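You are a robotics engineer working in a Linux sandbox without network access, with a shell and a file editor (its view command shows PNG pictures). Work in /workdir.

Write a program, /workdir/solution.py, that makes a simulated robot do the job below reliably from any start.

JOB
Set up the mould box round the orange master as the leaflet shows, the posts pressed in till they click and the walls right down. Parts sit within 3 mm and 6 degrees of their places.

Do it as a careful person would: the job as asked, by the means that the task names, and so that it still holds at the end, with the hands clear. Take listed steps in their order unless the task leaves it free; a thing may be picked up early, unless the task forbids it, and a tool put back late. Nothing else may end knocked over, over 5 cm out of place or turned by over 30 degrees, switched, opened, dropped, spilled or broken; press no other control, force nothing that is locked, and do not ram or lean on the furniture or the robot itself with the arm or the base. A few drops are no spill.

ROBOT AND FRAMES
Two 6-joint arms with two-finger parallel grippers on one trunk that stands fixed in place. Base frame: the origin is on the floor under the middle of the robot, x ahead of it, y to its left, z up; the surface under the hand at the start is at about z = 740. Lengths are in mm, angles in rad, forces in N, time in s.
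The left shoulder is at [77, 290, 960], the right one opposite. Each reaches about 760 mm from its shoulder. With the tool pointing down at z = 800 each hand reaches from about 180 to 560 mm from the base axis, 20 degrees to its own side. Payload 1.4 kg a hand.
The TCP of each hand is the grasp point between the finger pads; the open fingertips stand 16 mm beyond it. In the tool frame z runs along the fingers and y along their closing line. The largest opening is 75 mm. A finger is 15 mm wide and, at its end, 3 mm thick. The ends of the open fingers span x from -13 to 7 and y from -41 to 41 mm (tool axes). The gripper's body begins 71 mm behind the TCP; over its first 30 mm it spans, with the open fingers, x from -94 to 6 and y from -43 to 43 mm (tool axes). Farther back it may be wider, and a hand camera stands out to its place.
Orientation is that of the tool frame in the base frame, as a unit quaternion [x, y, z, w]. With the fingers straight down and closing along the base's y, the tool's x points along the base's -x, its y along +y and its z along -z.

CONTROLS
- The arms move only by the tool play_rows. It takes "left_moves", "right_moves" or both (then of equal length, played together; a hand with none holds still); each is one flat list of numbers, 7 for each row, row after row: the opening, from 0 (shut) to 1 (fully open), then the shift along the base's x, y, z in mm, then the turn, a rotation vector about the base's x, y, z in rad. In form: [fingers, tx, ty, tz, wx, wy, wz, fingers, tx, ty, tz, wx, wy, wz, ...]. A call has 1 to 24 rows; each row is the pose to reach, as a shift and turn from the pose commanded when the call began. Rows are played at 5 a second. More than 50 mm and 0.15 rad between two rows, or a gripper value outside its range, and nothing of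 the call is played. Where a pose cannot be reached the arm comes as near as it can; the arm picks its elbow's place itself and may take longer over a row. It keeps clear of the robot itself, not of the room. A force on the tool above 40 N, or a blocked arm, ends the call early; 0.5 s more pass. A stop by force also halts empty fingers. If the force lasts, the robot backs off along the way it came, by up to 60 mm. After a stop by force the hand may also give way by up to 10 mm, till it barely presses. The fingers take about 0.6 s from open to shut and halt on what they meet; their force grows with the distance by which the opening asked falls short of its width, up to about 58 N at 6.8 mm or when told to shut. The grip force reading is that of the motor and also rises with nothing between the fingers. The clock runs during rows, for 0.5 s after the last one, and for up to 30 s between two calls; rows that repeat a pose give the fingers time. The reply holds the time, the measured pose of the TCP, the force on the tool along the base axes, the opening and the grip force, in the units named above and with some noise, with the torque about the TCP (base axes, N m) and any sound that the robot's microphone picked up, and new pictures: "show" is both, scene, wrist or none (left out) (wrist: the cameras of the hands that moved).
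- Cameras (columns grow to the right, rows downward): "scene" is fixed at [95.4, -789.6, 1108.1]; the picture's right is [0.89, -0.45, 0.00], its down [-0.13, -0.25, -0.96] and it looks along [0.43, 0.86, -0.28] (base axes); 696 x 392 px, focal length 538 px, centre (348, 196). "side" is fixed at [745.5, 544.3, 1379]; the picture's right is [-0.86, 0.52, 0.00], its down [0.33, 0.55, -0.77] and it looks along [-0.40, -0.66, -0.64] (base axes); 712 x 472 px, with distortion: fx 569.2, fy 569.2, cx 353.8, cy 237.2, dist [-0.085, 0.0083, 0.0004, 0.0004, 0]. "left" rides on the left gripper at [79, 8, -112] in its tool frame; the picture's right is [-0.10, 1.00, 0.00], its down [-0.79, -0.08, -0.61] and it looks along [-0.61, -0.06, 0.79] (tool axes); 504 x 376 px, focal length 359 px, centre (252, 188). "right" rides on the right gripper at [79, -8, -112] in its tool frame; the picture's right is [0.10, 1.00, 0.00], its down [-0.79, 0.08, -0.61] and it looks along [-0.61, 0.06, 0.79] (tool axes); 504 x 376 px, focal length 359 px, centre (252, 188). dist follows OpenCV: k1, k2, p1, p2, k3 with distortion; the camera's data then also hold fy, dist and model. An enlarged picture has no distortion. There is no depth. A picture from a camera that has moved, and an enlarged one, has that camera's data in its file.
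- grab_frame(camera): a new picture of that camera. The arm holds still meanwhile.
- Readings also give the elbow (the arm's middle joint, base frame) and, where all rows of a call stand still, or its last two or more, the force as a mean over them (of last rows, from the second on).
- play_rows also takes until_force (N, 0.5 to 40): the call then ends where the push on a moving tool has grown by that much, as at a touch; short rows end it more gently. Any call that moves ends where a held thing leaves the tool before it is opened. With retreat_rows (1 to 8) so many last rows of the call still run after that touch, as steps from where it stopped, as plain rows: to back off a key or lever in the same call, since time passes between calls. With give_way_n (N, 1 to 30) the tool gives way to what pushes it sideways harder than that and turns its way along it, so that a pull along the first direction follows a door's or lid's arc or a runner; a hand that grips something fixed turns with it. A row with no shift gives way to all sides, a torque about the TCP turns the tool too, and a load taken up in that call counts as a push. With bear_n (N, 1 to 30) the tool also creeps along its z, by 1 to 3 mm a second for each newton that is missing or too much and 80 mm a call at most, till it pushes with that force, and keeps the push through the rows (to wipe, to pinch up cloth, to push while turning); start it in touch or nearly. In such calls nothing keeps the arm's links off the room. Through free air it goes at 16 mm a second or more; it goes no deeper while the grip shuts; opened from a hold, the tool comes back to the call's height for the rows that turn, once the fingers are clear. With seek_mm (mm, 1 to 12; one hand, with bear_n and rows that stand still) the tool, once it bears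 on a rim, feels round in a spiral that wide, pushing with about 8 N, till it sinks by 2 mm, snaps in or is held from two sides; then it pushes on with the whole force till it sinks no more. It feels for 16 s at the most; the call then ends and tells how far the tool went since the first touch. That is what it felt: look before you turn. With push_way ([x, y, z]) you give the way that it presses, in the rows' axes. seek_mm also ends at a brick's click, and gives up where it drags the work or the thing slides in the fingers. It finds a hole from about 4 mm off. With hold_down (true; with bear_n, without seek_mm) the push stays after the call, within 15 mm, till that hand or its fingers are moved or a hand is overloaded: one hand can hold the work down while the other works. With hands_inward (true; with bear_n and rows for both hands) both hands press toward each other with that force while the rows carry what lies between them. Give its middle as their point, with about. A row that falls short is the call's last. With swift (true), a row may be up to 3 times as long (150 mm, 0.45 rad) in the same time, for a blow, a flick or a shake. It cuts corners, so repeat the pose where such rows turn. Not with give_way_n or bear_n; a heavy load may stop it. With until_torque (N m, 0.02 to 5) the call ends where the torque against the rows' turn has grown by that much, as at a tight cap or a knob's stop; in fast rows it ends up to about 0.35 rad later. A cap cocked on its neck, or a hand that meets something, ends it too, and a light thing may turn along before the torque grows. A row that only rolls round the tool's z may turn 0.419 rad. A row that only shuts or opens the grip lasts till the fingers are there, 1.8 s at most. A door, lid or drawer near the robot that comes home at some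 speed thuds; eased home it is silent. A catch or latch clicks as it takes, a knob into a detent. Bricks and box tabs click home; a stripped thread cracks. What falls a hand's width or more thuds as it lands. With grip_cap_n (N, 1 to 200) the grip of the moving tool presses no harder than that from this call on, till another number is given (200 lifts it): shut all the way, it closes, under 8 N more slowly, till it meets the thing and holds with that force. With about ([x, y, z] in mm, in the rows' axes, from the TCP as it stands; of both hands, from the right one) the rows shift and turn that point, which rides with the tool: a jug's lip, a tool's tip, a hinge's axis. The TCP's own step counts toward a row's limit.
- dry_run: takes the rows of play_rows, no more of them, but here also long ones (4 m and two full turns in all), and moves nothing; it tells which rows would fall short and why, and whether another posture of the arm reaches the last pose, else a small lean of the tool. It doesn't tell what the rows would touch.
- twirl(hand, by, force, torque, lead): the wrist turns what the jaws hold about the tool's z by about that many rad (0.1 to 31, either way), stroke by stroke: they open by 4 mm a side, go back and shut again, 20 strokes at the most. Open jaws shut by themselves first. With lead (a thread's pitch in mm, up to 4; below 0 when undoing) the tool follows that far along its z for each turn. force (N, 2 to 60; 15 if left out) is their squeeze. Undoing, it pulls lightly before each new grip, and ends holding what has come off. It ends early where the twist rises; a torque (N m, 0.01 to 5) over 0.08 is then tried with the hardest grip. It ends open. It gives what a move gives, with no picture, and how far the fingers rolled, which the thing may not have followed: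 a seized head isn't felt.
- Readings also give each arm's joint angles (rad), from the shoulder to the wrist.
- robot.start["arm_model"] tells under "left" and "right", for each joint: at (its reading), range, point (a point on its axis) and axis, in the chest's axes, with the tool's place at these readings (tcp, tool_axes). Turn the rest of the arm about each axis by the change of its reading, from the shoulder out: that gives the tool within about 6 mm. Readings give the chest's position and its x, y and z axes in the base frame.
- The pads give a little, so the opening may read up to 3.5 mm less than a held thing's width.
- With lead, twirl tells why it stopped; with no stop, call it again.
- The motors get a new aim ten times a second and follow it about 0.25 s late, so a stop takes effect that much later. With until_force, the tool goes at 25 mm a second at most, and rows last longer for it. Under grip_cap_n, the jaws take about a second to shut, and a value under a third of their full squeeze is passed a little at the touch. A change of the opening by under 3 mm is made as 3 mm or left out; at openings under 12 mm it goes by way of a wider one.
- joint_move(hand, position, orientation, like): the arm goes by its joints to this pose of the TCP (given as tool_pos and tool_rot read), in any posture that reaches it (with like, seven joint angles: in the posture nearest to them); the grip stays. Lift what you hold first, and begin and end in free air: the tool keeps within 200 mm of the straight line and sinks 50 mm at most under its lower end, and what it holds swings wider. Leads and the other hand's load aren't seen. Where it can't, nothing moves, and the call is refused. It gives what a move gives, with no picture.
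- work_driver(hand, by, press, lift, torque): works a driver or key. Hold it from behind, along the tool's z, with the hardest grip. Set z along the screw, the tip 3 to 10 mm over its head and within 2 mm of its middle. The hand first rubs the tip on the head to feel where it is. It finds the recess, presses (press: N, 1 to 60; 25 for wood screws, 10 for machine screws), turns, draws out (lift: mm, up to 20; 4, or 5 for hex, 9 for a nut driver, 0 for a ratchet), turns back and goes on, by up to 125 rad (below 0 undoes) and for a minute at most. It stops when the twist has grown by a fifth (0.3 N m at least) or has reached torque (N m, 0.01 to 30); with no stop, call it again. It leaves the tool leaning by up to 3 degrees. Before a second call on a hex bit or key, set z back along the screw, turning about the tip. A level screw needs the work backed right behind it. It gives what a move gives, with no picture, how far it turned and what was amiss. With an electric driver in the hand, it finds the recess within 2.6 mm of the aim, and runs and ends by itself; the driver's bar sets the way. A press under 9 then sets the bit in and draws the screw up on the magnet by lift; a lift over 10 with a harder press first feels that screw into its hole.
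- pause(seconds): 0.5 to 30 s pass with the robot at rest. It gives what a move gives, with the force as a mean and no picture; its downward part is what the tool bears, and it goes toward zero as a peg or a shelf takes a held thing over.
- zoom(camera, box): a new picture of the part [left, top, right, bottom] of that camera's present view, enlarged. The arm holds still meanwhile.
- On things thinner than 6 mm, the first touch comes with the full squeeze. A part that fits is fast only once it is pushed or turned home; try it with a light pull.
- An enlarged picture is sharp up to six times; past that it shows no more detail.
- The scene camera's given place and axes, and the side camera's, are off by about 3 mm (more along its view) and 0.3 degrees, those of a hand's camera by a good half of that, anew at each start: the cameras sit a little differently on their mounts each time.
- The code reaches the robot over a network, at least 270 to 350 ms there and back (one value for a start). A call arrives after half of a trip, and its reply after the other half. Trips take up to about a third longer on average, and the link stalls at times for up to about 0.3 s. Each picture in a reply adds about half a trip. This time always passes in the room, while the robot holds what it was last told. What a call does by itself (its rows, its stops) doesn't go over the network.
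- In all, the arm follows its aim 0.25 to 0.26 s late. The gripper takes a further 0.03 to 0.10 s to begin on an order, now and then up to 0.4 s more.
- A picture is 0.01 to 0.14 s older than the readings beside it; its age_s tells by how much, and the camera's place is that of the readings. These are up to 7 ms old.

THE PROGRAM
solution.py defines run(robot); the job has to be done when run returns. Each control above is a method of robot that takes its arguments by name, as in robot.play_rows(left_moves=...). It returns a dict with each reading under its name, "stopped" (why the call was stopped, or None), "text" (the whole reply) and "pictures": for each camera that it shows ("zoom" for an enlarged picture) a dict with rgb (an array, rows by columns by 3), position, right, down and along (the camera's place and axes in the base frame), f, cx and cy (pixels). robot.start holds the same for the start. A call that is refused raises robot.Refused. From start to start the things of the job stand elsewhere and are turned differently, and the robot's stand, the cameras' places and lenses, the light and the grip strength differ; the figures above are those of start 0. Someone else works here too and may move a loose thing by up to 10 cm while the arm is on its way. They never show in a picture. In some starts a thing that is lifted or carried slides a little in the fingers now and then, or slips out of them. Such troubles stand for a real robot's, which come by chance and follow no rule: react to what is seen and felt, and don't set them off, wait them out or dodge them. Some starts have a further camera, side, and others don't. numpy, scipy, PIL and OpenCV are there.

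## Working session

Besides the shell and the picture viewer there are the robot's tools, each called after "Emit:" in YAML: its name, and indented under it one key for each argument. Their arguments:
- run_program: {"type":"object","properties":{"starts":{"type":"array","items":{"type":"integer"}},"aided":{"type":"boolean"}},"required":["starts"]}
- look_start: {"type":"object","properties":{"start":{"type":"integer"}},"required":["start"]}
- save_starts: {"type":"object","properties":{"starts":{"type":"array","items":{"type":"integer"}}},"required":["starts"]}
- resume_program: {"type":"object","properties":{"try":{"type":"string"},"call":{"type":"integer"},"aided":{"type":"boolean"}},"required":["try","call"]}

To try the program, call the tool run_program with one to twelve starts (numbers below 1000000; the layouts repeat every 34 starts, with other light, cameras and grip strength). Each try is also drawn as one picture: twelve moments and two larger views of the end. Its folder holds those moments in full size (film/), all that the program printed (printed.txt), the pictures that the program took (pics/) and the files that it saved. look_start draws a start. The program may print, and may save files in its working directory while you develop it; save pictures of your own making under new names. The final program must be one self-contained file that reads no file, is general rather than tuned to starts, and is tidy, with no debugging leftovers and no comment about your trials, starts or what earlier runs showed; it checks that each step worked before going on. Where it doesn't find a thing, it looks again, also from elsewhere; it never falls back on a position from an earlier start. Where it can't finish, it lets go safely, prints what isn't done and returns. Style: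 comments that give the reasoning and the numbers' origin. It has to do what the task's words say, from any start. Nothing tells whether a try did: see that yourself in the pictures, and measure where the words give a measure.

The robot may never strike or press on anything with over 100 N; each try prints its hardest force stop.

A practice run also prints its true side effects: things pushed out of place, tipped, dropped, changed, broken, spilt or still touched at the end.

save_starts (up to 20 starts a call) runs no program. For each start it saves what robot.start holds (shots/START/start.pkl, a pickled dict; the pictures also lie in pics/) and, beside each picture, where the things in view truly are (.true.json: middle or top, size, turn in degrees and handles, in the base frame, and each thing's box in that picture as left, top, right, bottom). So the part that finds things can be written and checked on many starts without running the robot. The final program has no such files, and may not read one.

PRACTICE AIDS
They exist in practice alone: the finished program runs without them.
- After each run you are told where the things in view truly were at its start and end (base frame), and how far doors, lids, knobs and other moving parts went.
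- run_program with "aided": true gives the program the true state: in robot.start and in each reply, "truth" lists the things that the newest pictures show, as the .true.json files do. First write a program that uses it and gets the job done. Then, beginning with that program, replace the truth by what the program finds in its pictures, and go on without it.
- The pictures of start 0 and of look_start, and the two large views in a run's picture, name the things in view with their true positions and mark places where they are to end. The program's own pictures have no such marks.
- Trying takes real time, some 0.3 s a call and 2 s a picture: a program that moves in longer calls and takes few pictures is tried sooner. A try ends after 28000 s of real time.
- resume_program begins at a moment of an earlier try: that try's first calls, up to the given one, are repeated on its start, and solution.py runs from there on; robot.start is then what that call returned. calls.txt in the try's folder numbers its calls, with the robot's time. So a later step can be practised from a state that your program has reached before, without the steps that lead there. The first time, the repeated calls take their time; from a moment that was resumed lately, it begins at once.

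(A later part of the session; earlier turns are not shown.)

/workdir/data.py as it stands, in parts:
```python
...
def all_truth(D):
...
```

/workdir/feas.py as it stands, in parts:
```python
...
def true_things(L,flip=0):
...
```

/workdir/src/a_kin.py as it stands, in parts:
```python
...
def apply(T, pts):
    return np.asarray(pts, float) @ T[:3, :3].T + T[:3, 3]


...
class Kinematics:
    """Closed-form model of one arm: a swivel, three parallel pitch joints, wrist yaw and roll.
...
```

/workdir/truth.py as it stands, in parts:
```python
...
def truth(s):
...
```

Emit:
run_program:
  starts: [47,48,49,50,51,52,53,54,55,56,57,58]
  aided: true

```text
start 47: the program crashed; ended at 125 s after 52 calls; force stops 0; side effects: none; picture: runs/010_start47/film.png
truly, at the start (base frame, mm): mould base plate middle [560.0, -39.0, 752.0], turned 72.0 degrees; fluted master model middle [354.0, -134.0, 756.0], turned 123.0 degrees; long white wall middle [473.0, -235.0, 774.0], turned -110.0 degrees; notched blue wall middle [518.0, -251.0, 774.0], turned -110.0 degrees; long white wall middle [564.0, -267.0, 774.0], turned -110.0 degrees; notched blue wall middle [609.0, -284.0, 774.0], turned -110.0 degrees; yellow bridge bar middle [480.0, 294.0, 749.0], turned 90.0 degrees; red pouring funnel middle [552.0, 347.0, 763.0], turned 102.0 degrees; slotted corner post middle [409.0, 231.0, 750.0], turned -16.0 degrees; slotted corner post middle [350.0, 132.0, 750.0], turned -117.0 degrees; slotted corner post middle [496.0, 160.0, 783.0], turned -90.0 degrees; slotted corner post middle [496.0, 108.0, 783.0], turned -90.0 degrees; teal t-shirt middle [371.0, 689.0, 766.0], its own corners (two of the hem, then the upper outer ends) [[389.0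, 681.0, 741.0], [355.0, 740.0, 741.0], [333.0, 776.0, 745.0], [437.0, 616.0, 741.0]], the middle of its top edge [370.0, 804.0, 741.0], 24% lying open; post holder middle [470.0, 134.0, 750.0], turned -90.0 degrees; wall holder middle [541.0, -259.0, 750.0], turned -110.0 degrees
truly, at the end (base frame, mm): mould base plate middle [560.0, -39.0, 752.0], turned 72.0 degrees; fluted master model middle [354.0, -134.0, 756.0], turned 123.0 degrees; long white wall middle [473.0, -235.0, 774.0], turned -110.0 degrees; notched blue wall middle [518.0, -251.0, 774.0], turned -110.0 degrees; long white wall middle [564.0, -267.0, 774.0], turned -110.0 degrees; notched blue wall middle [609.0, -284.0, 774.0], turned -110.0 degrees; yellow bridge bar middle [480.0, 294.0, 749.0], turned 90.0 degrees; red pouring funnel middle [552.0, 347.0, 763.0], turned 102.0 degrees; slotted corner post middle [409.0, 231.0, 750.0], turned -16.0 degrees; slotted corner post middle [350.0, 132.0, 750.0], turned -117.0 degrees; slotted corner post middle [496.0, 160.0, 783.0], turned -90.0 degrees; slotted corner post middle [496.0, 108.0, 783.0], turned -90.0 degrees; wall holder middle [541.0, -259.0, 750.0], turned -110.0 degrees; post holder middle [470.0, 134.0, 750.0], turned -90.0 degrees; teal t-shirt middle [371.0, 689.0, 766.0], its own corners (two of the hem, then the upper outer ends) [[389.0, 681.0, 741.0], [355.0, 740.0, 741.0], [333.0, 776.0, 745.0], [437.0, 616.0, 741.0]], the middle of its top edge [370.0, 804.0, 741.0], 24% lying open; mould box leaflet middle [789.0, -43.0, 873.0], turned -95.0 degrees
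cpu 16 s, wall 100 s, 52 calls {'play_rows': [29, 20.9], 'joint_move': [2, 0.4], 'grab_frame': [21, 9.5]}
Traceback (most recent call last):
  File "solution.py", line 1327, in run
    _run(L)
    ~~~~^^^
  File "solution.py", line 1277, in run
    S = Scene(robot); S.calibrate(); S.find_all()
                      ~~~~~~~~~~~^^
  File "solution.py", line 1190, in calibrate
    raise Trouble("the base plate wasn't found")
<run_path>.Trouble: the base plate wasn't found

start 48: the program ran to its end; ended at 201 s after 121 calls; force stops 0; side effects: none; picture: runs/010_start48/film.png
truly, at the start (base frame, mm): mould base plate middle [390.0, 48.0, 752.0], turned -165.0 degrees; fluted master model middle [562.0, 92.0, 756.0], turned 113.0 degrees; long white wall middle [341.0, -140.0, 774.0], turned -112.0 degrees; notched blue wall middle [386.0, -158.0, 774.0], turned -112.0 degrees; long white wall middle [431.0, -176.0, 774.0], turned -112.0 degrees; notched blue wall middle [475.0, -194.0, 774.0], turned -112.0 degrees; yellow bridge bar middle [625.0, 165.0, 749.0], turned -93.0 degrees; red pouring funnel middle [534.0, 435.0, 763.0], turned 62.0 degrees; slotted corner post middle [357.0, 296.0, 750.0], turned 53.0 degrees; slotted corner post middle [335.0, 229.0, 750.0], turned -156.0 degrees; slotted corner post middle [478.0, 319.0, 750.0], turned 176.0 degrees; slotted corner post middle [478.0, 214.0, 783.0], turned -90.0 degrees; post holder middle [452.0, 240.0, 750.0], turned -90.0 degrees; wall holder middle [408.0, -167.0, 750.0], turned -112.0 degrees; funnel holder middle [566.0, 305.0, 752.0], turned -90.0 degrees; small orange stud middle [441.0, -328.0, 760.0], turned -90.0 degrees
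truly, at the end (base frame, mm): mould base plate middle [390.0, 48.0, 752.0], turned -165.0 degrees; fluted master model middle [562.0, 92.0, 756.0], turned 113.0 degrees; long white wall middle [341.0, -140.0, 774.0], turned -112.0 degrees; notched blue wall middle [386.0, -158.0, 774.0], turned -112.0 degrees; long white wall middle [431.0, -176.0, 774.0], turned -112.0 degrees; notched blue wall middle [475.0, -194.0, 774.0], turned -112.0 degrees; yellow bridge bar middle [625.0, 165.0, 749.0], turned -93.0 degrees; red pouring funnel middle [534.0, 435.0, 763.0], turned 62.0 degrees; slotted corner post middle [357.0, 296.0, 750.0], turned 53.0 degrees; slotted corner post middle [335.0, 229.0, 750.0], turned -156.0 degrees; slotted corner post middle [478.0, 319.0, 750.0], turned 176.0 degrees; slotted corner post middle [478.0, 214.0, 783.0], turned -90.0 degrees; small orange stud middle [441.0, -412.0, 760.0], turned -90.0 degrees; large teal stud middle [441.0, -370.0, 760.0], turned -90.0 degrees; small orange stud middle [441.0, -328.0, 760.0], turned -90.0 degrees; large teal stud middle [483.0, -412.0, 760.0], turned -90.0 degrees
cal 13 [0.7 0.9 0.5 0.9 0.7 1.4 0.9 0.5 0.3 1.1 1.  0.7 1.1] [array([-0.6,  0.1, -0.6,  2. , -2.3,  2.9]), array([ 0.3,  0.3, -0.1, -0.6,  1.3, -6. ])]
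15 things
cpu 38 s, wall 202 s, 121 calls {'play_rows': [39, 27.5], 'joint_move': [2, 0.4], 'grab_frame': [29, 12.1], 'zoom': [51, 22.2]}

start 49: the program ran to its end; ended at 190 s after 119 calls; force stops 0; side effects: none; picture: runs/010_start49/film.png
truly, at the start (base frame, mm): mould base plate middle [366.0, 9.0, 752.0], turned 176.0 degrees; fluted master model middle [594.0, 1.0, 756.0], turned -83.0 degrees; long white wall middle [380.0, -183.0, 774.0], turned -119.0 degrees; notched blue wall middle [422.0, -206.0, 774.0], turned -119.0 degrees; long white wall middle [464.0, -230.0, 774.0], turned -119.0 degrees; notched blue wall middle [506.0, -253.0, 774.0], turned -119.0 degrees; yellow bridge bar middle [613.0, -125.0, 749.0], turned -112.0 degrees; red pouring funnel middle [708.0, 290.0, 763.0], turned 158.0 degrees; slotted corner post middle [344.0, 234.0, 750.0], turned -13.0 degrees; slotted corner post middle [371.0, 189.0, 750.0], turned 177.0 degrees; slotted corner post middle [486.0, 184.0, 783.0], turned -104.0 degrees; slotted corner post middle [473.0, 134.0, 783.0], turned -104.0 degrees; wall holder middle [443.0, -218.0, 750.0], turned -119.0 degrees; small orange stud middle [483.0, -378.0, 760.0], turned -90.0 degrees; stud holder middle [462.0, -420.0, 749.0], turned -90.0 degrees; teal t-shirt middle [371.0, 739.0, 766.0], its own corners (two of the hem, then the upper outer ends) [[389.0, 731.0, 741.0], [355.0, 790.0, 741.0], [333.0, 826.0, 745.0], [437.0, 666.0, 741.0]], the middle of its top edge [371.0, 854.0, 741.0], 24% lying open
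truly, at the end (base frame, mm): mould base plate middle [366.0, 9.0, 752.0], turned 176.0 degrees; fluted master model middle [594.0, 1.0, 756.0], turned -83.0 degrees; long white wall middle [380.0, -183.0, 774.0], turned -119.0 degrees; notched blue wall middle [422.0, -206.0, 774.0], turned -119.0 degrees; long white wall middle [464.0, -230.0, 774.0], turned -119.0 degrees; notched blue wall middle [506.0, -253.0, 774.0], turned -119.0 degrees; yellow bridge bar middle [613.0, -125.0, 749.0], turned -112.0 degrees; red pouring funnel middle [708.0, 290.0, 763.0], turned 158.0 degrees; slotted corner post middle [344.0, 234.0, 750.0], turned -13.0 degrees; slotted corner post middle [371.0, 189.0, 750.0], turned 177.0 degrees; slotted corner post middle [486.0, 184.0, 783.0], turned -104.0 degrees; slotted corner post middle [473.0, 134.0, 783.0], turned -104.0 degrees; small orange stud middle [441.0, -462.0, 760.0], turned -90.0 degrees; large teal stud middle [441.0, -420.0, 760.0], turned -90.0 degrees; small orange stud middle [441.0, -378.0, 760.0], turned -90.0 degrees; stud holder middle [462.0, -420.0, 749.0], turned -90.0 degrees
cal 13 [0.6 1.3 0.7 1.6 1.7 1.2 0.5 0.5 0.8 1.  1.3 1.  1. ] [array([-0.9,  0.6, -0.3, -1.1, -1.4, -1.1]), array([-0.4,  0.2, -0.4, -0.2, -0.6, -3.4])]
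15 things
cpu 38 s, wall 201 s, 119 calls {'play_rows': [35, 24.7], 'joint_move': [2, 0.4], 'grab_frame': [26, 11.2], 'zoom': [56, 23.6]}

start 50: the program crashed; ended at 183 s after 73 calls; force stops 0; side effects: none; picture: runs/010_start50/film.png
truly, at the start (base frame, mm): mould base plate middle [491.0, 58.0, 752.0], turned -114.0 degrees; fluted master model middle [341.0, -16.0, 756.0], turned -70.0 degrees; long white wall middle [389.0, -127.0, 774.0], turned -100.0 degrees; notched blue wall middle [436.0, -136.0, 774.0], turned -100.0 degrees; long white wall middle [483.0, -144.0, 774.0], turned -100.0 degrees; notched blue wall middle [530.0, -152.0, 774.0], turned -100.0 degrees; yellow bridge bar middle [650.0, 40.0, 749.0], turned 69.0 degrees; red pouring funnel middle [577.0, 397.0, 763.0], turned -67.0 degrees; slotted corner post middle [372.0, 302.0, 750.0], turned 41.0 degrees; slotted corner post middle [366.0, 258.0, 750.0], turned 160.0 degrees; slotted corner post middle [472.0, 346.0, 750.0], turned -79.0 degrees; slotted corner post middle [477.0, 211.0, 783.0], turned -95.0 degrees; wall holder middle [459.0, -140.0, 750.0], turned -100.0 degrees; post holder middle [454.0, 239.0, 750.0], turned -95.0 degrees; small orange stud middle [441.0, -328.0, 760.0], turned -90.0 degrees; small orange stud middle [483.0, -328.0, 760.0], turned -90.0 degrees
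truly, at the end (base frame, mm): mould base plate middle [491.0, 58.0, 752.0], turned -114.0 degrees; fluted master model middle [341.0, -16.0, 756.0], turned -70.0 degrees; long white wall middle [389.0, -127.0, 774.0], turned -100.0 degrees; notched blue wall middle [436.0, -136.0, 774.0], turned -100.0 degrees; long white wall middle [483.0, -144.0, 774.0], turned -100.0 degrees; notched blue wall middle [530.0, -152.0, 774.0], turned -100.0 degrees; yellow bridge bar middle [650.0, 40.0, 749.0], turned 69.0 degrees; red pouring funnel middle [577.0, 397.0, 763.0], turned -67.0 degrees; slotted corner post middle [372.0, 302.0, 750.0], turned 41.0 degrees; slotted corner post middle [366.0, 258.0, 750.0], turned 160.0 degrees; slotted corner post middle [472.0, 346.0, 750.0], turned -79.0 degrees; slotted corner post middle [477.0, 211.0, 783.0], turned -95.0 degrees; wall holder middle [459.0, -140.0, 750.0], turned -100.0 degrees; post holder middle [454.0, 239.0, 750.0], turned -95.0 degrees; small orange stud middle [441.0, -328.0, 760.0], turned -90.0 degrees; small orange stud middle [483.0, -328.0, 760.0], turned -90.0 degrees
cpu 24 s, wall 146 s, 73 calls {'play_rows': [41, 30.6], 'joint_move': [2, 0.4], 'grab_frame': [30, 12.6]}
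Traceback (most recent call last):
  File "solution.py", line 1327, in run
    _run(L)
    ~~~~^^^
  File "solution.py", line 1277, in run
    S = Scene(robot); S.calibrate(); S.find_all()
                      ~~~~~~~~~~~^^
  File "solution.py", line 1190, in calibrate
    raise Trouble("the base plate wasn't found")
<run_path>.Trouble: the base plate wasn't found

start 51: the program crashed; ended at 197 s after 79 calls; force stops 0; side effects: none; picture: runs/010_start51/film.png
truly, at the start (base frame, mm): mould base plate middle [506.0, 110.0, 752.0], turned 180.0 degrees; fluted master model middle [608.0, 243.0, 756.0], turned 160.0 degrees; long white wall middle [391.0, -46.0, 774.0], turned -110.0 degrees; notched blue wall middle [436.0, -62.0, 774.0], turned -110.0 degrees; long white wall middle [481.0, -79.0, 774.0], turned -110.0 degrees; notched blue wall middle [526.0, -95.0, 774.0], turned -110.0 degrees; yellow bridge bar middle [662.0, 43.0, 749.0], turned 82.0 degrees; red pouring funnel middle [687.0, 462.0, 763.0], turned 97.0 degrees; slotted corner post middle [417.0, 336.0, 750.0], turned 17.0 degrees; slotted corner post middle [385.0, 268.0, 750.0], turned 66.0 degrees; slotted corner post middle [495.0, 389.0, 750.0], turned 87.0 degrees; slotted corner post middle [528.0, 264.0, 783.0], turned -90.0 degrees; small orange stud middle [491.0, -362.0, 760.0], turned -90.0 degrees; large teal stud middle [491.0, -320.0, 760.0], turned -90.0 degrees; small orange stud middle [491.0, -278.0, 760.0], turned -90.0 degrees; large teal stud middle [533.0, -362.0, 760.0], turned -90.0 degrees
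truly, at the end (base frame, mm): mould base plate middle [506.0, 110.0, 752.0], turned 180.0 degrees; fluted master model middle [608.0, 243.0, 756.0], turned 160.0 degrees; long white wall middle [391.0, -46.0, 774.0], turned -110.0 degrees; notched blue wall middle [436.0, -62.0, 774.0], turned -110.0 degrees; long white wall middle [481.0, -79.0, 774.0], turned -110.0 degrees; notched blue wall middle [526.0, -95.0, 774.0], turned -110.0 degrees; yellow bridge bar middle [662.0, 43.0, 749.0], turned 82.0 degrees; red pouring funnel middle [687.0, 462.0, 763.0], turned 97.0 degrees; slotted corner post middle [417.0, 336.0, 750.0], turned 17.0 degrees; slotted corner post middle [385.0, 268.0, 750.0], turned 66.0 degrees; slotted corner post middle [495.0, 389.0, 750.0], turned 87.0 degrees; slotted corner post middle [528.0, 264.0, 783.0], turned -90.0 degrees; wall holder middle [459.0, -70.0, 750.0], turned -110.0 degrees; post holder middle [502.0, 290.0, 750.0], turned -90.0 degrees; small orange stud middle [491.0, -278.0, 760.0], turned -90.0 degrees; small orange stud middle [533.0, -278.0, 760.0], turned -90.0 degrees
cpu 27 s, wall 170 s, 79 calls {'play_rows': [44, 32.9], 'joint_move': [2, 0.4], 'grab_frame': [33, 14.9]}
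Traceback (most recent call last):
  File "solution.py", line 1327, in run
    _run(L)
    ~~~~^^^
  File "solution.py", line 1277, in run
    S = Scene(robot); S.calibrate(); S.find_all()
                      ~~~~~~~~~~~^^
  File "solution.py", line 1190, in calibrate
    raise Trouble("the base plate wasn't found")
<run_path>.Trouble: the base plate wasn't found

start 52: the program ran to its end; ended at 220 s after 153 calls; force stops 0; side effects: none; picture: runs/010_start52/film.png
truly, at the start (base frame, mm): mould base plate middle [349.0, 4.0, 752.0], turned 3.0 degrees; fluted master model middle [436.0, 304.0, 756.0], turned 47.0 degrees; long white wall middle [467.0, -166.0, 774.0], turned -118.0 degrees; notched blue wall middle [510.0, -188.0, 774.0], turned -118.0 degrees; long white wall middle [552.0, -211.0, 774.0], turned -118.0 degrees; notched blue wall middle [595.0, -233.0, 774.0], turned -118.0 degrees; yellow bridge bar middle [581.0, 62.0, 749.0], turned -2.0 degrees; red pouring funnel middle [612.0, 137.0, 763.0], turned -86.0 degrees; slotted corner post middle [329.0, 183.0, 750.0], turned -162.0 degrees; slotted corner post middle [358.0, 118.0, 750.0], turned -13.0 degrees; slotted corner post middle [478.0, 216.0, 783.0], turned -90.0 degrees; slotted corner post middle [478.0, 164.0, 783.0], turned -90.0 degrees; small orange stud middle [441.0, -462.0, 760.0], turned -90.0 degrees; large teal stud middle [441.0, -420.0, 760.0], turned -90.0 degrees; small orange stud middle [441.0, -378.0, 760.0], turned -90.0 degrees; stud holder middle [462.0, -420.0, 749.0], turned -90.0 degrees
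truly, at the end (base frame, mm): mould base plate middle [349.0, 4.0, 752.0], turned 3.0 degrees; fluted master model middle [436.0, 304.0, 756.0], turned 47.0 degrees; long white wall middle [467.0, -166.0, 774.0], turned -118.0 degrees; notched blue wall middle [510.0, -188.0, 774.0], turned -118.0 degrees; long white wall middle [552.0, -211.0, 774.0], turned -118.0 degrees; notched blue wall middle [595.0, -233.0, 774.0], turned -118.0 degrees; yellow bridge bar middle [581.0, 62.0, 749.0], turned -2.0 degrees; red pouring funnel middle [612.0, 137.0, 763.0], turned -86.0 degrees; slotted corner post middle [329.0, 183.0, 750.0], turned -162.0 degrees; slotted corner post middle [358.0, 118.0, 750.0], turned -13.0 degrees; slotted corner post middle [478.0, 216.0, 783.0], turned -90.0 degrees; slotted corner post middle [478.0, 164.0, 783.0], turned -90.0 degrees; large teal stud middle [441.0, -420.0, 760.0], turned -90.0 degrees; small orange stud middle [441.0, -462.0, 760.0], turned -90.0 degrees; small orange stud middle [441.0, -378.0, 760.0], turned -90.0 degrees; stud holder middle [462.0, -420.0, 749.0], turned -90.0 degrees
cal 14 [0.8 1.  0.8 0.8 0.8 0.9 0.8 0.9 0.9 1.6 1.7 1.9 2.1 1.5] [array([ 0. , -0. , -0.7,  1.5,  0.7,  0.9]), array([-0.2,  0.4, -0. ,  2.3,  0.1, -1.4])]
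15 things
cpu 45 s, wall 220 s, 153 calls {'play_rows': [36, 25.5], 'joint_move': [2, 0.4], 'grab_frame': [27, 11.7], 'zoom': [88, 36.1]}

start 53: the program ran to its end; ended at 188 s after 112 calls; force stops 0; side effects: none; picture: runs/010_start53/film.png
truly, at the start (base frame, mm): mould base plate middle [369.0, -19.0, 752.0], turned 11.0 degrees; fluted master model middle [665.0, 190.0, 756.0], turned 57.0 degrees; long white wall middle [325.0, -269.0, 774.0], turned -62.0 degrees; notched blue wall middle [367.0, -246.0, 774.0], turned -62.0 degrees; long white wall middle [409.0, -223.0, 774.0], turned -62.0 degrees; notched blue wall middle [452.0, -200.0, 774.0], turned -62.0 degrees; yellow bridge bar middle [586.0, -103.0, 749.0], turned 98.0 degrees; red pouring funnel middle [647.0, 14.0, 763.0], turned -103.0 degrees; slotted corner post middle [348.0, 130.0, 750.0], turned -167.0 degrees; slotted corner post middle [437.0, 155.0, 783.0], turned -91.0 degrees; slotted corner post middle [490.0, 206.0, 783.0], turned -91.0 degrees; slotted corner post middle [489.0, 154.0, 783.0], turned -91.0 degrees; wall holder middle [388.0, -235.0, 750.0], turned -62.0 degrees; small orange stud middle [441.0, -428.0, 760.0], turned -90.0 degrees; teal t-shirt middle [371.0, 689.0, 766.0], its own corners (two of the hem, then the upper outer ends) [[389.0, 681.0, 741.0], [355.0, 740.0, 741.0], [333.0, 776.0, 745.0], [437.0, 616.0, 741.0]], the middle of its top edge [371.0, 804.0, 741.0], 24% lying open; small orange stud middle [483.0, -428.0, 760.0], turned -90.0 degrees
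truly, at the end (base frame, mm): mould base plate middle [369.0, -19.0, 752.0], turned 11.0 degrees; fluted master model middle [665.0, 190.0, 756.0], turned 57.0 degrees; long white wall middle [325.0, -269.0, 774.0], turned -62.0 degrees; notched blue wall middle [367.0, -246.0, 774.0], turned -62.0 degrees; long white wall middle [409.0, -223.0, 774.0], turned -62.0 degrees; notched blue wall middle [452.0, -200.0, 774.0], turned -62.0 degrees; yellow bridge bar middle [586.0, -103.0, 749.0], turned 98.0 degrees; red pouring funnel middle [647.0, 14.0, 763.0], turned -103.0 degrees; slotted corner post middle [348.0, 130.0, 750.0], turned -167.0 degrees; slotted corner post middle [437.0, 155.0, 783.0], turned -91.0 degrees; slotted corner post middle [490.0, 206.0, 783.0], turned -91.0 degrees; slotted corner post middle [489.0, 154.0, 783.0], turned -91.0 degrees; small orange stud middle [441.0, -428.0, 760.0], turned -90.0 degrees; large teal stud middle [441.0, -470.0, 760.0], turned -90.0 degrees; small orange stud middle [441.0, -512.0, 760.0], turned -90.0 degrees; stud holder middle [462.0, -470.0, 749.0], turned -90.0 degrees
cal 14 [0.5 0.5 0.6 0.8 0.6 0.7 0.7 0.7 0.4 1.2 1.  1.6 1.  1. ] [array([-0. ,  0. , -0.6, -2.1, -0.3,  0.6]), array([ 0.3,  0. , -0.2,  2. ,  1. , -0.2])]
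14 things
cpu 39 s, wall 202 s, 112 calls {'play_rows': [36, 25.0], 'joint_move': [2, 0.4], 'grab_frame': [27, 11.1], 'zoom': [47, 19.6]}

start 54: the program ran to its end; ended at 196 s after 115 calls; force stops 0; side effects: none; picture: runs/010_start54/film.png
truly, at the start (base frame, mm): mould base plate middle [469.0, 10.0, 752.0], turned -90.0 degrees; fluted master model middle [603.0, 3.0, 756.0], turned -88.0 degrees; long white wall middle [461.0, -223.0, 774.0], turned -86.0 degrees; notched blue wall middle [509.0, -219.0, 774.0], turned -86.0 degrees; long white wall middle [556.0, -216.0, 774.0], turned -86.0 degrees; notched blue wall middle [604.0, -213.0, 774.0], turned -86.0 degrees; yellow bridge bar middle [292.0, 18.0, 749.0], turned 21.0 degrees; red pouring funnel middle [455.0, 291.0, 763.0], turned 89.0 degrees; slotted corner post middle [351.0, 264.0, 750.0], turned 177.0 degrees; slotted corner post middle [333.0, 188.0, 750.0], turned 161.0 degrees; slotted corner post middle [480.0, 210.0, 783.0], turned -82.0 degrees; slotted corner post middle [487.0, 159.0, 783.0], turned -82.0 degrees; post holder middle [458.0, 181.0, 750.0], turned -82.0 degrees; wall holder middle [532.0, -218.0, 750.0], turned -86.0 degrees; small orange stud middle [441.0, -378.0, 760.0], turned -90.0 degrees; funnel holder middle [566.0, 255.0, 752.0], turned -90.0 degrees
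truly, at the end (base frame, mm): mould base plate middle [469.0, 10.0, 752.0], turned -90.0 degrees; fluted master model middle [603.0, 3.0, 756.0], turned -88.0 degrees; long white wall middle [461.0, -223.0, 774.0], turned -86.0 degrees; notched blue wall middle [509.0, -219.0, 774.0], turned -86.0 degrees; long white wall middle [556.0, -216.0, 774.0], turned -86.0 degrees; notched blue wall middle [604.0, -213.0, 774.0], turned -86.0 degrees; yellow bridge bar middle [292.0, 18.0, 749.0], turned 21.0 degrees; red pouring funnel middle [455.0, 291.0, 763.0], turned 89.0 degrees; slotted corner post middle [351.0, 264.0, 750.0], turned 177.0 degrees; slotted corner post middle [333.0, 188.0, 750.0], turned 161.0 degrees; slotted corner post middle [480.0, 210.0, 783.0], turned -82.0 degrees; slotted corner post middle [487.0, 159.0, 783.0], turned -82.0 degrees; large teal stud middle [441.0, -420.0, 760.0], turned -90.0 degrees; small orange stud middle [441.0, -462.0, 760.0], turned -90.0 degrees; small orange stud middle [441.0, -378.0, 760.0], turned -90.0 degrees; stud holder middle [462.0, -420.0, 749.0], turned -90.0 degrees
cal 14 [0.9 0.4 0.5 0.8 0.9 0.6 0.9 0.8 0.4 0.7 0.8 0.6 0.8 0.7] [array([ 0.5, -0.3,  0.2,  0.9,  1.5, -2.4]), array([ 0.3,  0.1, -1.1, -3.7, -0.9, -1.9])]
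15 things
cpu 40 s, wall 209 s, 115 calls {'play_rows': [36, 25.3], 'joint_move': [2, 0.4], 'grab_frame': [27, 12.0], 'zoom': [50, 22.4]}

start 55: the program ran to its end; ended at 204 s after 130 calls; force stops 0; side effects: none; picture: runs/010_start55/film.png
truly, at the start (base frame, mm): mould base plate middle [392.0, 46.0, 752.0], turned -23.0 degrees; fluted master model middle [586.0, 53.0, 756.0], turned 145.0 degrees; long white wall middle [371.0, -195.0, 774.0], turned -65.0 degrees; notched blue wall middle [415.0, -174.0, 774.0], turned -65.0 degrees; long white wall middle [458.0, -154.0, 774.0], turned -65.0 degrees; notched blue wall middle [502.0, -134.0, 774.0], turned -65.0 degrees; yellow bridge bar middle [648.0, 217.0, 749.0], turned 75.0 degrees; red pouring funnel middle [289.0, 198.0, 763.0], turned 142.0 degrees; slotted corner post middle [393.0, 355.0, 750.0], turned 139.0 degrees; slotted corner post middle [432.0, 207.0, 783.0], turned -86.0 degrees; slotted corner post middle [449.0, 318.0, 750.0], turned -1.0 degrees; slotted corner post middle [484.0, 211.0, 783.0], turned -86.0 degrees; wall holder middle [436.0, -164.0, 750.0], turned -65.0 degrees; post holder middle [456.0, 235.0, 750.0], turned -86.0 degrees; small orange stud middle [441.0, -328.0, 760.0], turned -90.0 degrees; small orange stud middle [483.0, -328.0, 760.0], turned -90.0 degrees
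truly, at the end (base frame, mm): mould base plate middle [392.0, 46.0, 752.0], turned -23.0 degrees; fluted master model middle [586.0, 53.0, 756.0], turned 145.0 degrees; long white wall middle [371.0, -195.0, 774.0], turned -65.0 degrees; notched blue wall middle [415.0, -174.0, 774.0], turned -65.0 degrees; long white wall middle [458.0, -154.0, 774.0], turned -65.0 degrees; notched blue wall middle [502.0, -134.0, 774.0], turned -65.0 degrees; yellow bridge bar middle [648.0, 217.0, 749.0], turned 75.0 degrees; red pouring funnel middle [289.0, 198.0, 763.0], turned 142.0 degrees; slotted corner post middle [393.0, 355.0, 750.0], turned 139.0 degrees; slotted corner post middle [432.0, 207.0, 783.0], turned -86.0 degrees; slotted corner post middle [449.0, 318.0, 750.0], turned -1.0 degrees; slotted corner post middle [484.0, 211.0, 783.0], turned -86.0 degrees; small orange stud middle [441.0, -412.0, 760.0], turned -90.0 degrees; large teal stud middle [441.0, -370.0, 760.0], turned -90.0 degrees; small orange stud middle [441.0, -328.0, 760.0], turned -90.0 degrees; large teal stud middle [483.0, -412.0, 760.0], turned -90.0 degrees
cal 14 [0.8 1.  0.7 0.9 1.3 0.5 0.9 0.6 0.5 0.9 0.9 1.  1.  1.1] [array([ 0.1, -0.1, -0.2, -0.4,  0.9, -0.1]), array([0.4, 0.1, 0.3, 0.3, 1.8, 0.5])]
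15 things
cpu 41 s, wall 211 s, 130 calls {'play_rows': [36, 25.1], 'joint_move': [2, 0.4], 'grab_frame': [27, 11.4], 'zoom': [65, 28.3]}

start 56: the program crashed; ended at 206 s after 79 calls; force stops 0; side effects: none; picture: runs/010_start56/film.png
truly, at the start (base frame, mm): mould base plate middle [479.0, 19.0, 752.0], turned -104.0 degrees; fluted master model middle [624.0, -27.0, 756.0], turned -173.0 degrees; long white wall middle [468.0, -157.0, 774.0], turned -101.0 degrees; notched blue wall middle [515.0, -166.0, 774.0], turned -101.0 degrees; long white wall middle [562.0, -175.0, 774.0], turned -101.0 degrees; notched blue wall middle [609.0, -185.0, 774.0], turned -101.0 degrees; yellow bridge bar middle [643.0, 134.0, 749.0], turned 85.0 degrees; red pouring funnel middle [263.0, 165.0, 763.0], turned -13.0 degrees; slotted corner post middle [360.0, 263.0, 750.0], turned 101.0 degrees; slotted corner post middle [349.0, 95.0, 750.0], turned -113.0 degrees; slotted corner post middle [484.0, 258.0, 783.0], turned -84.0 degrees; slotted corner post middle [489.0, 207.0, 783.0], turned -84.0 degrees; post holder middle [461.0, 230.0, 750.0], turned -84.0 degrees; small orange stud middle [441.0, -462.0, 760.0], turned -90.0 degrees; large teal stud middle [441.0, -420.0, 760.0], turned -90.0 degrees; small orange stud middle [441.0, -378.0, 760.0], turned -90.0 degrees
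truly, at the end (base frame, mm): mould base plate middle [479.0, 19.0, 752.0], turned -104.0 degrees; fluted master model middle [624.0, -27.0, 756.0], turned -173.0 degrees; long white wall middle [468.0, -157.0, 774.0], turned -101.0 degrees; notched blue wall middle [515.0, -166.0, 774.0], turned -101.0 degrees; long white wall middle [562.0, -175.0, 774.0], turned -101.0 degrees; notched blue wall middle [609.0, -185.0, 774.0], turned -101.0 degrees; yellow bridge bar middle [643.0, 134.0, 749.0], turned 85.0 degrees; red pouring funnel middle [263.0, 165.0, 763.0], turned -13.0 degrees; slotted corner post middle [360.0, 263.0, 750.0], turned 101.0 degrees; slotted corner post middle [349.0, 95.0, 750.0], turned -113.0 degrees; slotted corner post middle [484.0, 258.0, 783.0], turned -84.0 degrees; slotted corner post middle [489.0, 207.0, 783.0], turned -84.0 degrees; wall holder middle [539.0, -171.0, 750.0], turned -101.0 degrees; post holder middle [461.0, 230.0, 750.0], turned -84.0 degrees; teal t-shirt middle [371.0, 739.0, 766.0], its own corners (two of the hem, then the upper outer ends) [[389.0, 731.0, 741.0], [355.0, 790.0, 741.0], [333.0, 826.0, 745.0], [437.0, 666.0, 741.0]], the middle of its top edge [371.0, 854.0, 741.0], 24% lying open; funnel holder middle [566.0, 255.0, 752.0], turned -90.0 degrees
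cpu 27 s, wall 159 s, 79 calls {'play_rows': [44, 34.5], 'joint_move': [2, 0.4], 'grab_frame': [33, 14.6]}
Traceback (most recent call last):
  File "solution.py", line 1327, in run
    _run(L)
    ~~~~^^^
  File "solution.py", line 1277, in run
    S = Scene(robot); S.calibrate(); S.find_all()
                      ~~~~~~~~~~~^^
  File "solution.py", line 1190, in calibrate
    raise Trouble("the base plate wasn't found")
<run_path>.Trouble: the base plate wasn't found

start 57: the program ran to its end; ended at 213 s after 139 calls; force stops 0; side effects: none; picture: runs/010_start57/film.png
truly, at the start (base frame, mm): mould base plate middle [362.0, 40.0, 752.0], turned -172.0 degrees; fluted master model middle [620.0, 157.0, 756.0], turned -21.0 degrees; long white wall middle [440.0, -192.0, 774.0], turned -97.0 degrees; notched blue wall middle [488.0, -198.0, 774.0], turned -97.0 degrees; long white wall middle [536.0, -203.0, 774.0], turned -97.0 degrees; notched blue wall middle [583.0, -209.0, 774.0], turned -97.0 degrees; yellow bridge bar middle [548.0, -33.0, 749.0], turned -115.0 degrees; red pouring funnel middle [640.0, -1.0, 763.0], turned -170.0 degrees; slotted corner post middle [340.0, 207.0, 750.0], turned -54.0 degrees; slotted corner post middle [426.0, 164.0, 783.0], turned -90.0 degrees; slotted corner post middle [453.0, 307.0, 750.0], turned -39.0 degrees; slotted corner post middle [478.0, 164.0, 783.0], turned -90.0 degrees; post holder middle [452.0, 190.0, 750.0], turned -90.0 degrees; wall holder middle [512.0, -200.0, 750.0], turned -97.0 degrees; small orange stud middle [441.0, -378.0, 760.0], turned -90.0 degrees; funnel holder middle [566.0, 255.0, 752.0], turned -90.0 degrees
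truly, at the end (base frame, mm): mould base plate middle [362.0, 40.0, 752.0], turned -172.0 degrees; fluted master model middle [620.0, 157.0, 756.0], turned -21.0 degrees; long white wall middle [440.0, -192.0, 774.0], turned -97.0 degrees; notched blue wall middle [488.0, -198.0, 774.0], turned -97.0 degrees; long white wall middle [536.0, -203.0, 774.0], turned -97.0 degrees; notched blue wall middle [583.0, -209.0, 774.0], turned -97.0 degrees; yellow bridge bar middle [548.0, -33.0, 749.0], turned -115.0 degrees; red pouring funnel middle [640.0, -1.0, 763.0], turned -170.0 degrees; slotted corner post middle [340.0, 207.0, 750.0], turned -54.0 degrees; slotted corner post middle [426.0, 164.0, 783.0], turned -90.0 degrees; slotted corner post middle [453.0, 307.0, 750.0], turned -39.0 degrees; slotted corner post middle [478.0, 164.0, 783.0], turned -90.0 degrees; large teal stud middle [441.0, -420.0, 760.0], turned -90.0 degrees; small orange stud middle [441.0, -462.0, 760.0], turned -90.0 degrees; small orange stud middle [441.0, -378.0, 760.0], turned -90.0 degrees; stud holder middle [462.0, -420.0, 749.0], turned -90.0 degrees
cal 14 [1.  1.  0.7 1.1 1.2 1.7 1.3 1.  0.5 1.1 1.4 1.7 1.4 1.4] [array([-0.7,  0.7, -1.3,  4.1, -2.1, -0.5]), array([-0.6,  1. , -0.6, -2.1, -1.7,  0. ])]
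15 things
cpu 46 s, wall 217 s, 139 calls {'play_rows': [36, 25.9], 'joint_move': [2, 0.5], 'grab_frame': [27, 12.0], 'zoom': [74, 31.1]}

start 58: the program ran to its end; ended at 172 s after 109 calls; force stops 0; side effects: none; picture: runs/010_start58/film.png
truly, at the start (base frame, mm): mould base plate middle [407.0, -43.0, 752.0], turned 36.0 degrees; fluted master model middle [375.0, 266.0, 756.0], turned -91.0 degrees; long white wall middle [345.0, -229.0, 774.0], turned -97.0 degrees; notched blue wall middle [392.0, -234.0, 774.0], turned -97.0 degrees; long white wall middle [440.0, -240.0, 774.0], turned -97.0 degrees; notched blue wall middle [488.0, -245.0, 774.0], turned -97.0 degrees; yellow bridge bar middle [603.0, 70.0, 749.0], turned -61.0 degrees; red pouring funnel middle [338.0, 155.0, 763.0], turned 76.0 degrees; slotted corner post middle [348.0, 214.0, 750.0], turned -179.0 degrees; slotted corner post middle [355.0, 90.0, 750.0], turned -150.0 degrees; slotted corner post middle [493.0, 172.0, 783.0], turned -89.0 degrees; slotted corner post middle [494.0, 120.0, 783.0], turned -89.0 degrees; wall holder middle [416.0, -237.0, 750.0], turned -97.0 degrees; post holder middle [468.0, 146.0, 750.0], turned -89.0 degrees; small orange stud middle [441.0, -428.0, 760.0], turned -90.0 degrees; small orange stud middle [483.0, -428.0, 760.0], turned -90.0 degrees
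truly, at the end (base frame, mm): mould base plate middle [407.0, -43.0, 752.0], turned 36.0 degrees; fluted master model middle [375.0, 266.0, 756.0], turned -91.0 degrees; long white wall middle [345.0, -229.0, 774.0], turned -97.0 degrees; notched blue wall middle [392.0, -234.0, 774.0], turned -97.0 degrees; long white wall middle [440.0, -240.0, 774.0], turned -97.0 degrees; notched blue wall middle [488.0, -245.0, 774.0], turned -97.0 degrees; yellow bridge bar middle [603.0, 70.0, 749.0], turned -61.0 degrees; red pouring funnel middle [338.0, 155.0, 763.0], turned 76.0 degrees; slotted corner post middle [348.0, 214.0, 750.0], turned -179.0 degrees; slotted corner post middle [355.0, 90.0, 750.0], turned -150.0 degrees; slotted corner post middle [493.0, 172.0, 783.0], turned -89.0 degrees; slotted corner post middle [494.0, 120.0, 783.0], turned -89.0 degrees; small orange stud middle [441.0, -428.0, 760.0], turned -90.0 degrees; large teal stud middle [441.0, -470.0, 760.0], turned -90.0 degrees; small orange stud middle [441.0, -512.0, 760.0], turned -90.0 degrees; stud holder middle [462.0, -470.0, 749.0], turned -90.0 degrees
cal 13 [0.4 0.3 0.9 0.6 0.8 1.2 0.5 0.6 0.7 0.7 1.6 1.8 1.7] [array([ 0.3, -0.3, -0.2,  2.6,  1.6,  2.6]), array([-0.6,  0.4, -0.4, -0.2, -1.6, -3.1])]
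15 things
cpu 33 s, wall 189 s, 109 calls {'play_rows': [35, 23.2], 'joint_move': [2, 0.4], 'grab_frame': [26, 11.0], 'zoom': [46, 19.1]}
```

```bash
cd /workdir
cat > t16.py <<'E'
from data import *
import collections
for s in (47,50,51,56):
    D=pickle.load(open(f'runs/010_start{s}/log.pkl','rb'))
    print(s,[(D['log'][n[0]][1].get('camera')[0],round(n[2],2)) for n in D['notes'] if n[1]=='spot'][:14])
G=collections.defaultdict(list);Bd=collections.defaultdict(list)
for s in (48,49,52,53,54,55,57,58):
    D=pickle.load(open(f'runs/010_start{s}/log.pkl','rb')); true=true_things(all_truth(D))
    def err(name,T):
        c=[t for t in true if t.kind.name==name]
        return min([apply(T,t.kind.middle)-t.middle for t in c],key=np.linalg.norm) if c else np.ones(3)*99
    for n in D['notes']:
        if n[1]=='cand':
            e=np.linalg.norm(err(n[3],n[6])); (G if e<14 else Bd)[n[3]].append((round(n[4],2),round(n[5],2),s,int(e))+(() if e<14 else tuple(int(x) for x in n[6][:2,3])))
        if n[1]=='things': print(s,' '.join('%s%s'%(k[:2],err(k,T).round().astype(int)) for k,T in n[2] if np.linalg.norm(err(k,T))>6), 'missing',[t.kind.name for t in true if t.kind.name not in [k for k,T in n[2]]])
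f=lambda L:' '.join(str(tuple(float(x) if isinstance(x,np.floating) else x for x in b)).replace(' ','') for b in L)
for k in G:
    print(k,len(G[k]),'median',np.median(G[k],0)[:2],'worst',f(sorted(G[k],key=lambda x:x[0]*x[1])[:4])); print('   false',len(Bd[k]),f(sorted(Bd[k],key=lambda x:-x[0]*x[1])[:5]))
E
python3 t16.py 2>&1 | cut -c1-330
```

```text
47 [('l', np.float64(0.66)), ('l', np.float64(0.58)), ('l', np.float64(0.57)), ('l', np.float64(0.61)), ('r', np.float64(0.78)), ('r', np.float64(0.76)), ('r', np.float64(0.74)), ('r', np.float64(0.77)), ('l', np.float64(0.58)), ('l', np.float64(0.58)), ('l', np.float64(0.62)), ('r', np.float64(0.79)), ('r', np.float64(0.78)), (
50 [('l', np.float64(0.68)), ('l', np.float64(0.69)), ('l', np.float64(0.75)), ('l', np.float64(0.7)), ('l', np.float64(0.75)), ('l', np.float64(0.61)), ('l', np.float64(0.6)), ('l', np.float64(0.68)), ('r', np.float64(0.8)), ('r', np.float64(0.76)), ('r', np.float64(0.77)), ('l', np.float64(0.67)), ('l', np.float64(0.75)), ('l'
51 [('l', np.float64(0.69)), ('l', np.float64(0.74)), ('l', np.float64(0.81)), ('l', np.float64(0.82)), ('l', np.float64(0.8)), ('l', np.float64(0.7)), ('l', np.float64(0.74)), ('l', np.float64(0.75)), ('r', np.float64(0.63)), ('r', np.float64(0.63)), ('r', np.float64(0.65)), ('r', np.float64(0.69)), ('l', np.float64(0.79)), ('l
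56 [('l', np.float64(0.7)), ('l', np.float64(0.68)), ('l', np.float64(0.78)), ('l', np.float64(0.77)), ('l', np.float64(0.78)), ('l', np.float64(0.68)), ('l', np.float64(0.65)), ('l', np.float64(0.7)), ('r', np.float64(0.67)), ('r', np.float64(0.71)), ('r', np.float64(0.69)), ('r', np.float64(0.74)), ('l', np.float64(0.72)), ('l
48  missing []
49 po[-6  5 -3] ma[-3  5 -1] wh[ 6 -2 -5] br[ 4 -4 -2] po[-8  2  2] missing []
52 bl[ 5 -3 -2] bl[ 3 -1 -7] missing []
53 wh[-5  7 -2] missing ['post holder']
54  missing []
55 wh[321 418   0] wh[287 424   0] wa[174 222   0] missing []
57 wh[-4 -3 -4] bl[-2 -2 -5] missing []
58  missing []
post 46 median [0.67 0.73] worst (0.47999998927116394,0.29,58,12) (0.5099999904632568,0.51,52,10) (0.5899999737739563,0.49,52,10) (0.4699999988079071,0.79,48,1)
   false 150 (0.5099999904632568,0.6,48,255,754,229) (0.5400000214576721,0.52,57,22,313,244) (0.5299999713897705,0.52,55,253,706,266) (0.5899999737739563,0.44,55,18,407,321) (0.5099999904632568,0.46,49,316,773,-20)
post holder 18 median [0.61 0.38] worst (0.47999998927116394,0.12,57,12) (0.46000000834465027,0.15,49,1) (0.5099999904632568,0.18,57,4) (0.5299999713897705,0.25,54,1)
   false 26 (0.5099999904632568,0.37,52,52,400,185) (0.49000000953674316,0.38,49,46,408,172) (0.550000011920929,0.23,54,52,406,171) (0.47999998927116394,0.26,54,20,460,161) (0.44999998807907104,0.24,54,52,461,128)
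master 8 median [0.74 0.79] worst (0.6100000143051147,0.8,57,4) (0.6899999976158142,0.78,52,3) (0.7400000095367432,0.75,58,2) (0.7400000095367432,0.76,48,4)
   false 0 
bridge 11 median [0.65 0.77] worst (0.550000011920929,0.54,53,7) (0.4699999988079071,0.69,53,3) (0.5799999833106995,0.65,49,9) (0.5699999928474426,0.81,48,3)
   false 2 (0.5299999713897705,0.54,53,14,589,-117) (0.46000000834465027,0.39,49,62,628,-64)
funnel holder 8 median [0.7  0.56] worst (0.6600000262260437,0.5,52,3) (0.6800000071525574,0.49,57,3) (0.5600000023841858,0.63,53,3) (0.7200000286102295,0.51,54,1)
   false 30 (0.5099999904632568,0.64,53,138,436,155) (0.6399999856948853,0.44,52,164,427,166) (0.5099999904632568,0.48,49,175,426,148) (0.5,0.46,54,164,436,154) (0.5,0.4,57,144,427,214)
white wall 23 median [0.65 0.73] worst (0.5600000023841858,0.5,57,3) (0.5400000214576721,0.53,52,2) (0.5299999713897705,0.57,57,3) (0.5699999928474426,0.58,54,1)
   false 112 (0.6800000071525574,0.78,55,527,779,264) (0.6899999976158142,0.7,55,512,745,270) (0.6700000166893005,0.67,58,598,764,263) (0.6100000143051147,0.64,53,14,415,-236) (0.6600000262260437,0.58,52,204,754,-240)
blue wall 34 median [0.6  0.63] worst (0.5400000214576721,0.48,58,4) (0.4699999988079071,0.63,52,5) (0.5899999737739563,0.51,49,2) (0.5699999928474426,0.58,55,3)
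   false 1 (0.5,0.35,55,26,492,-109)
funnel 8 median [0.63 0.85] worst (0.6499999761581421,0.74,57,4) (0.5199999809265137,0.96,55,1) (0.5899999737739563,0.86,54,2) (0.6899999976158142,0.74,53,4)
   false 0 
```

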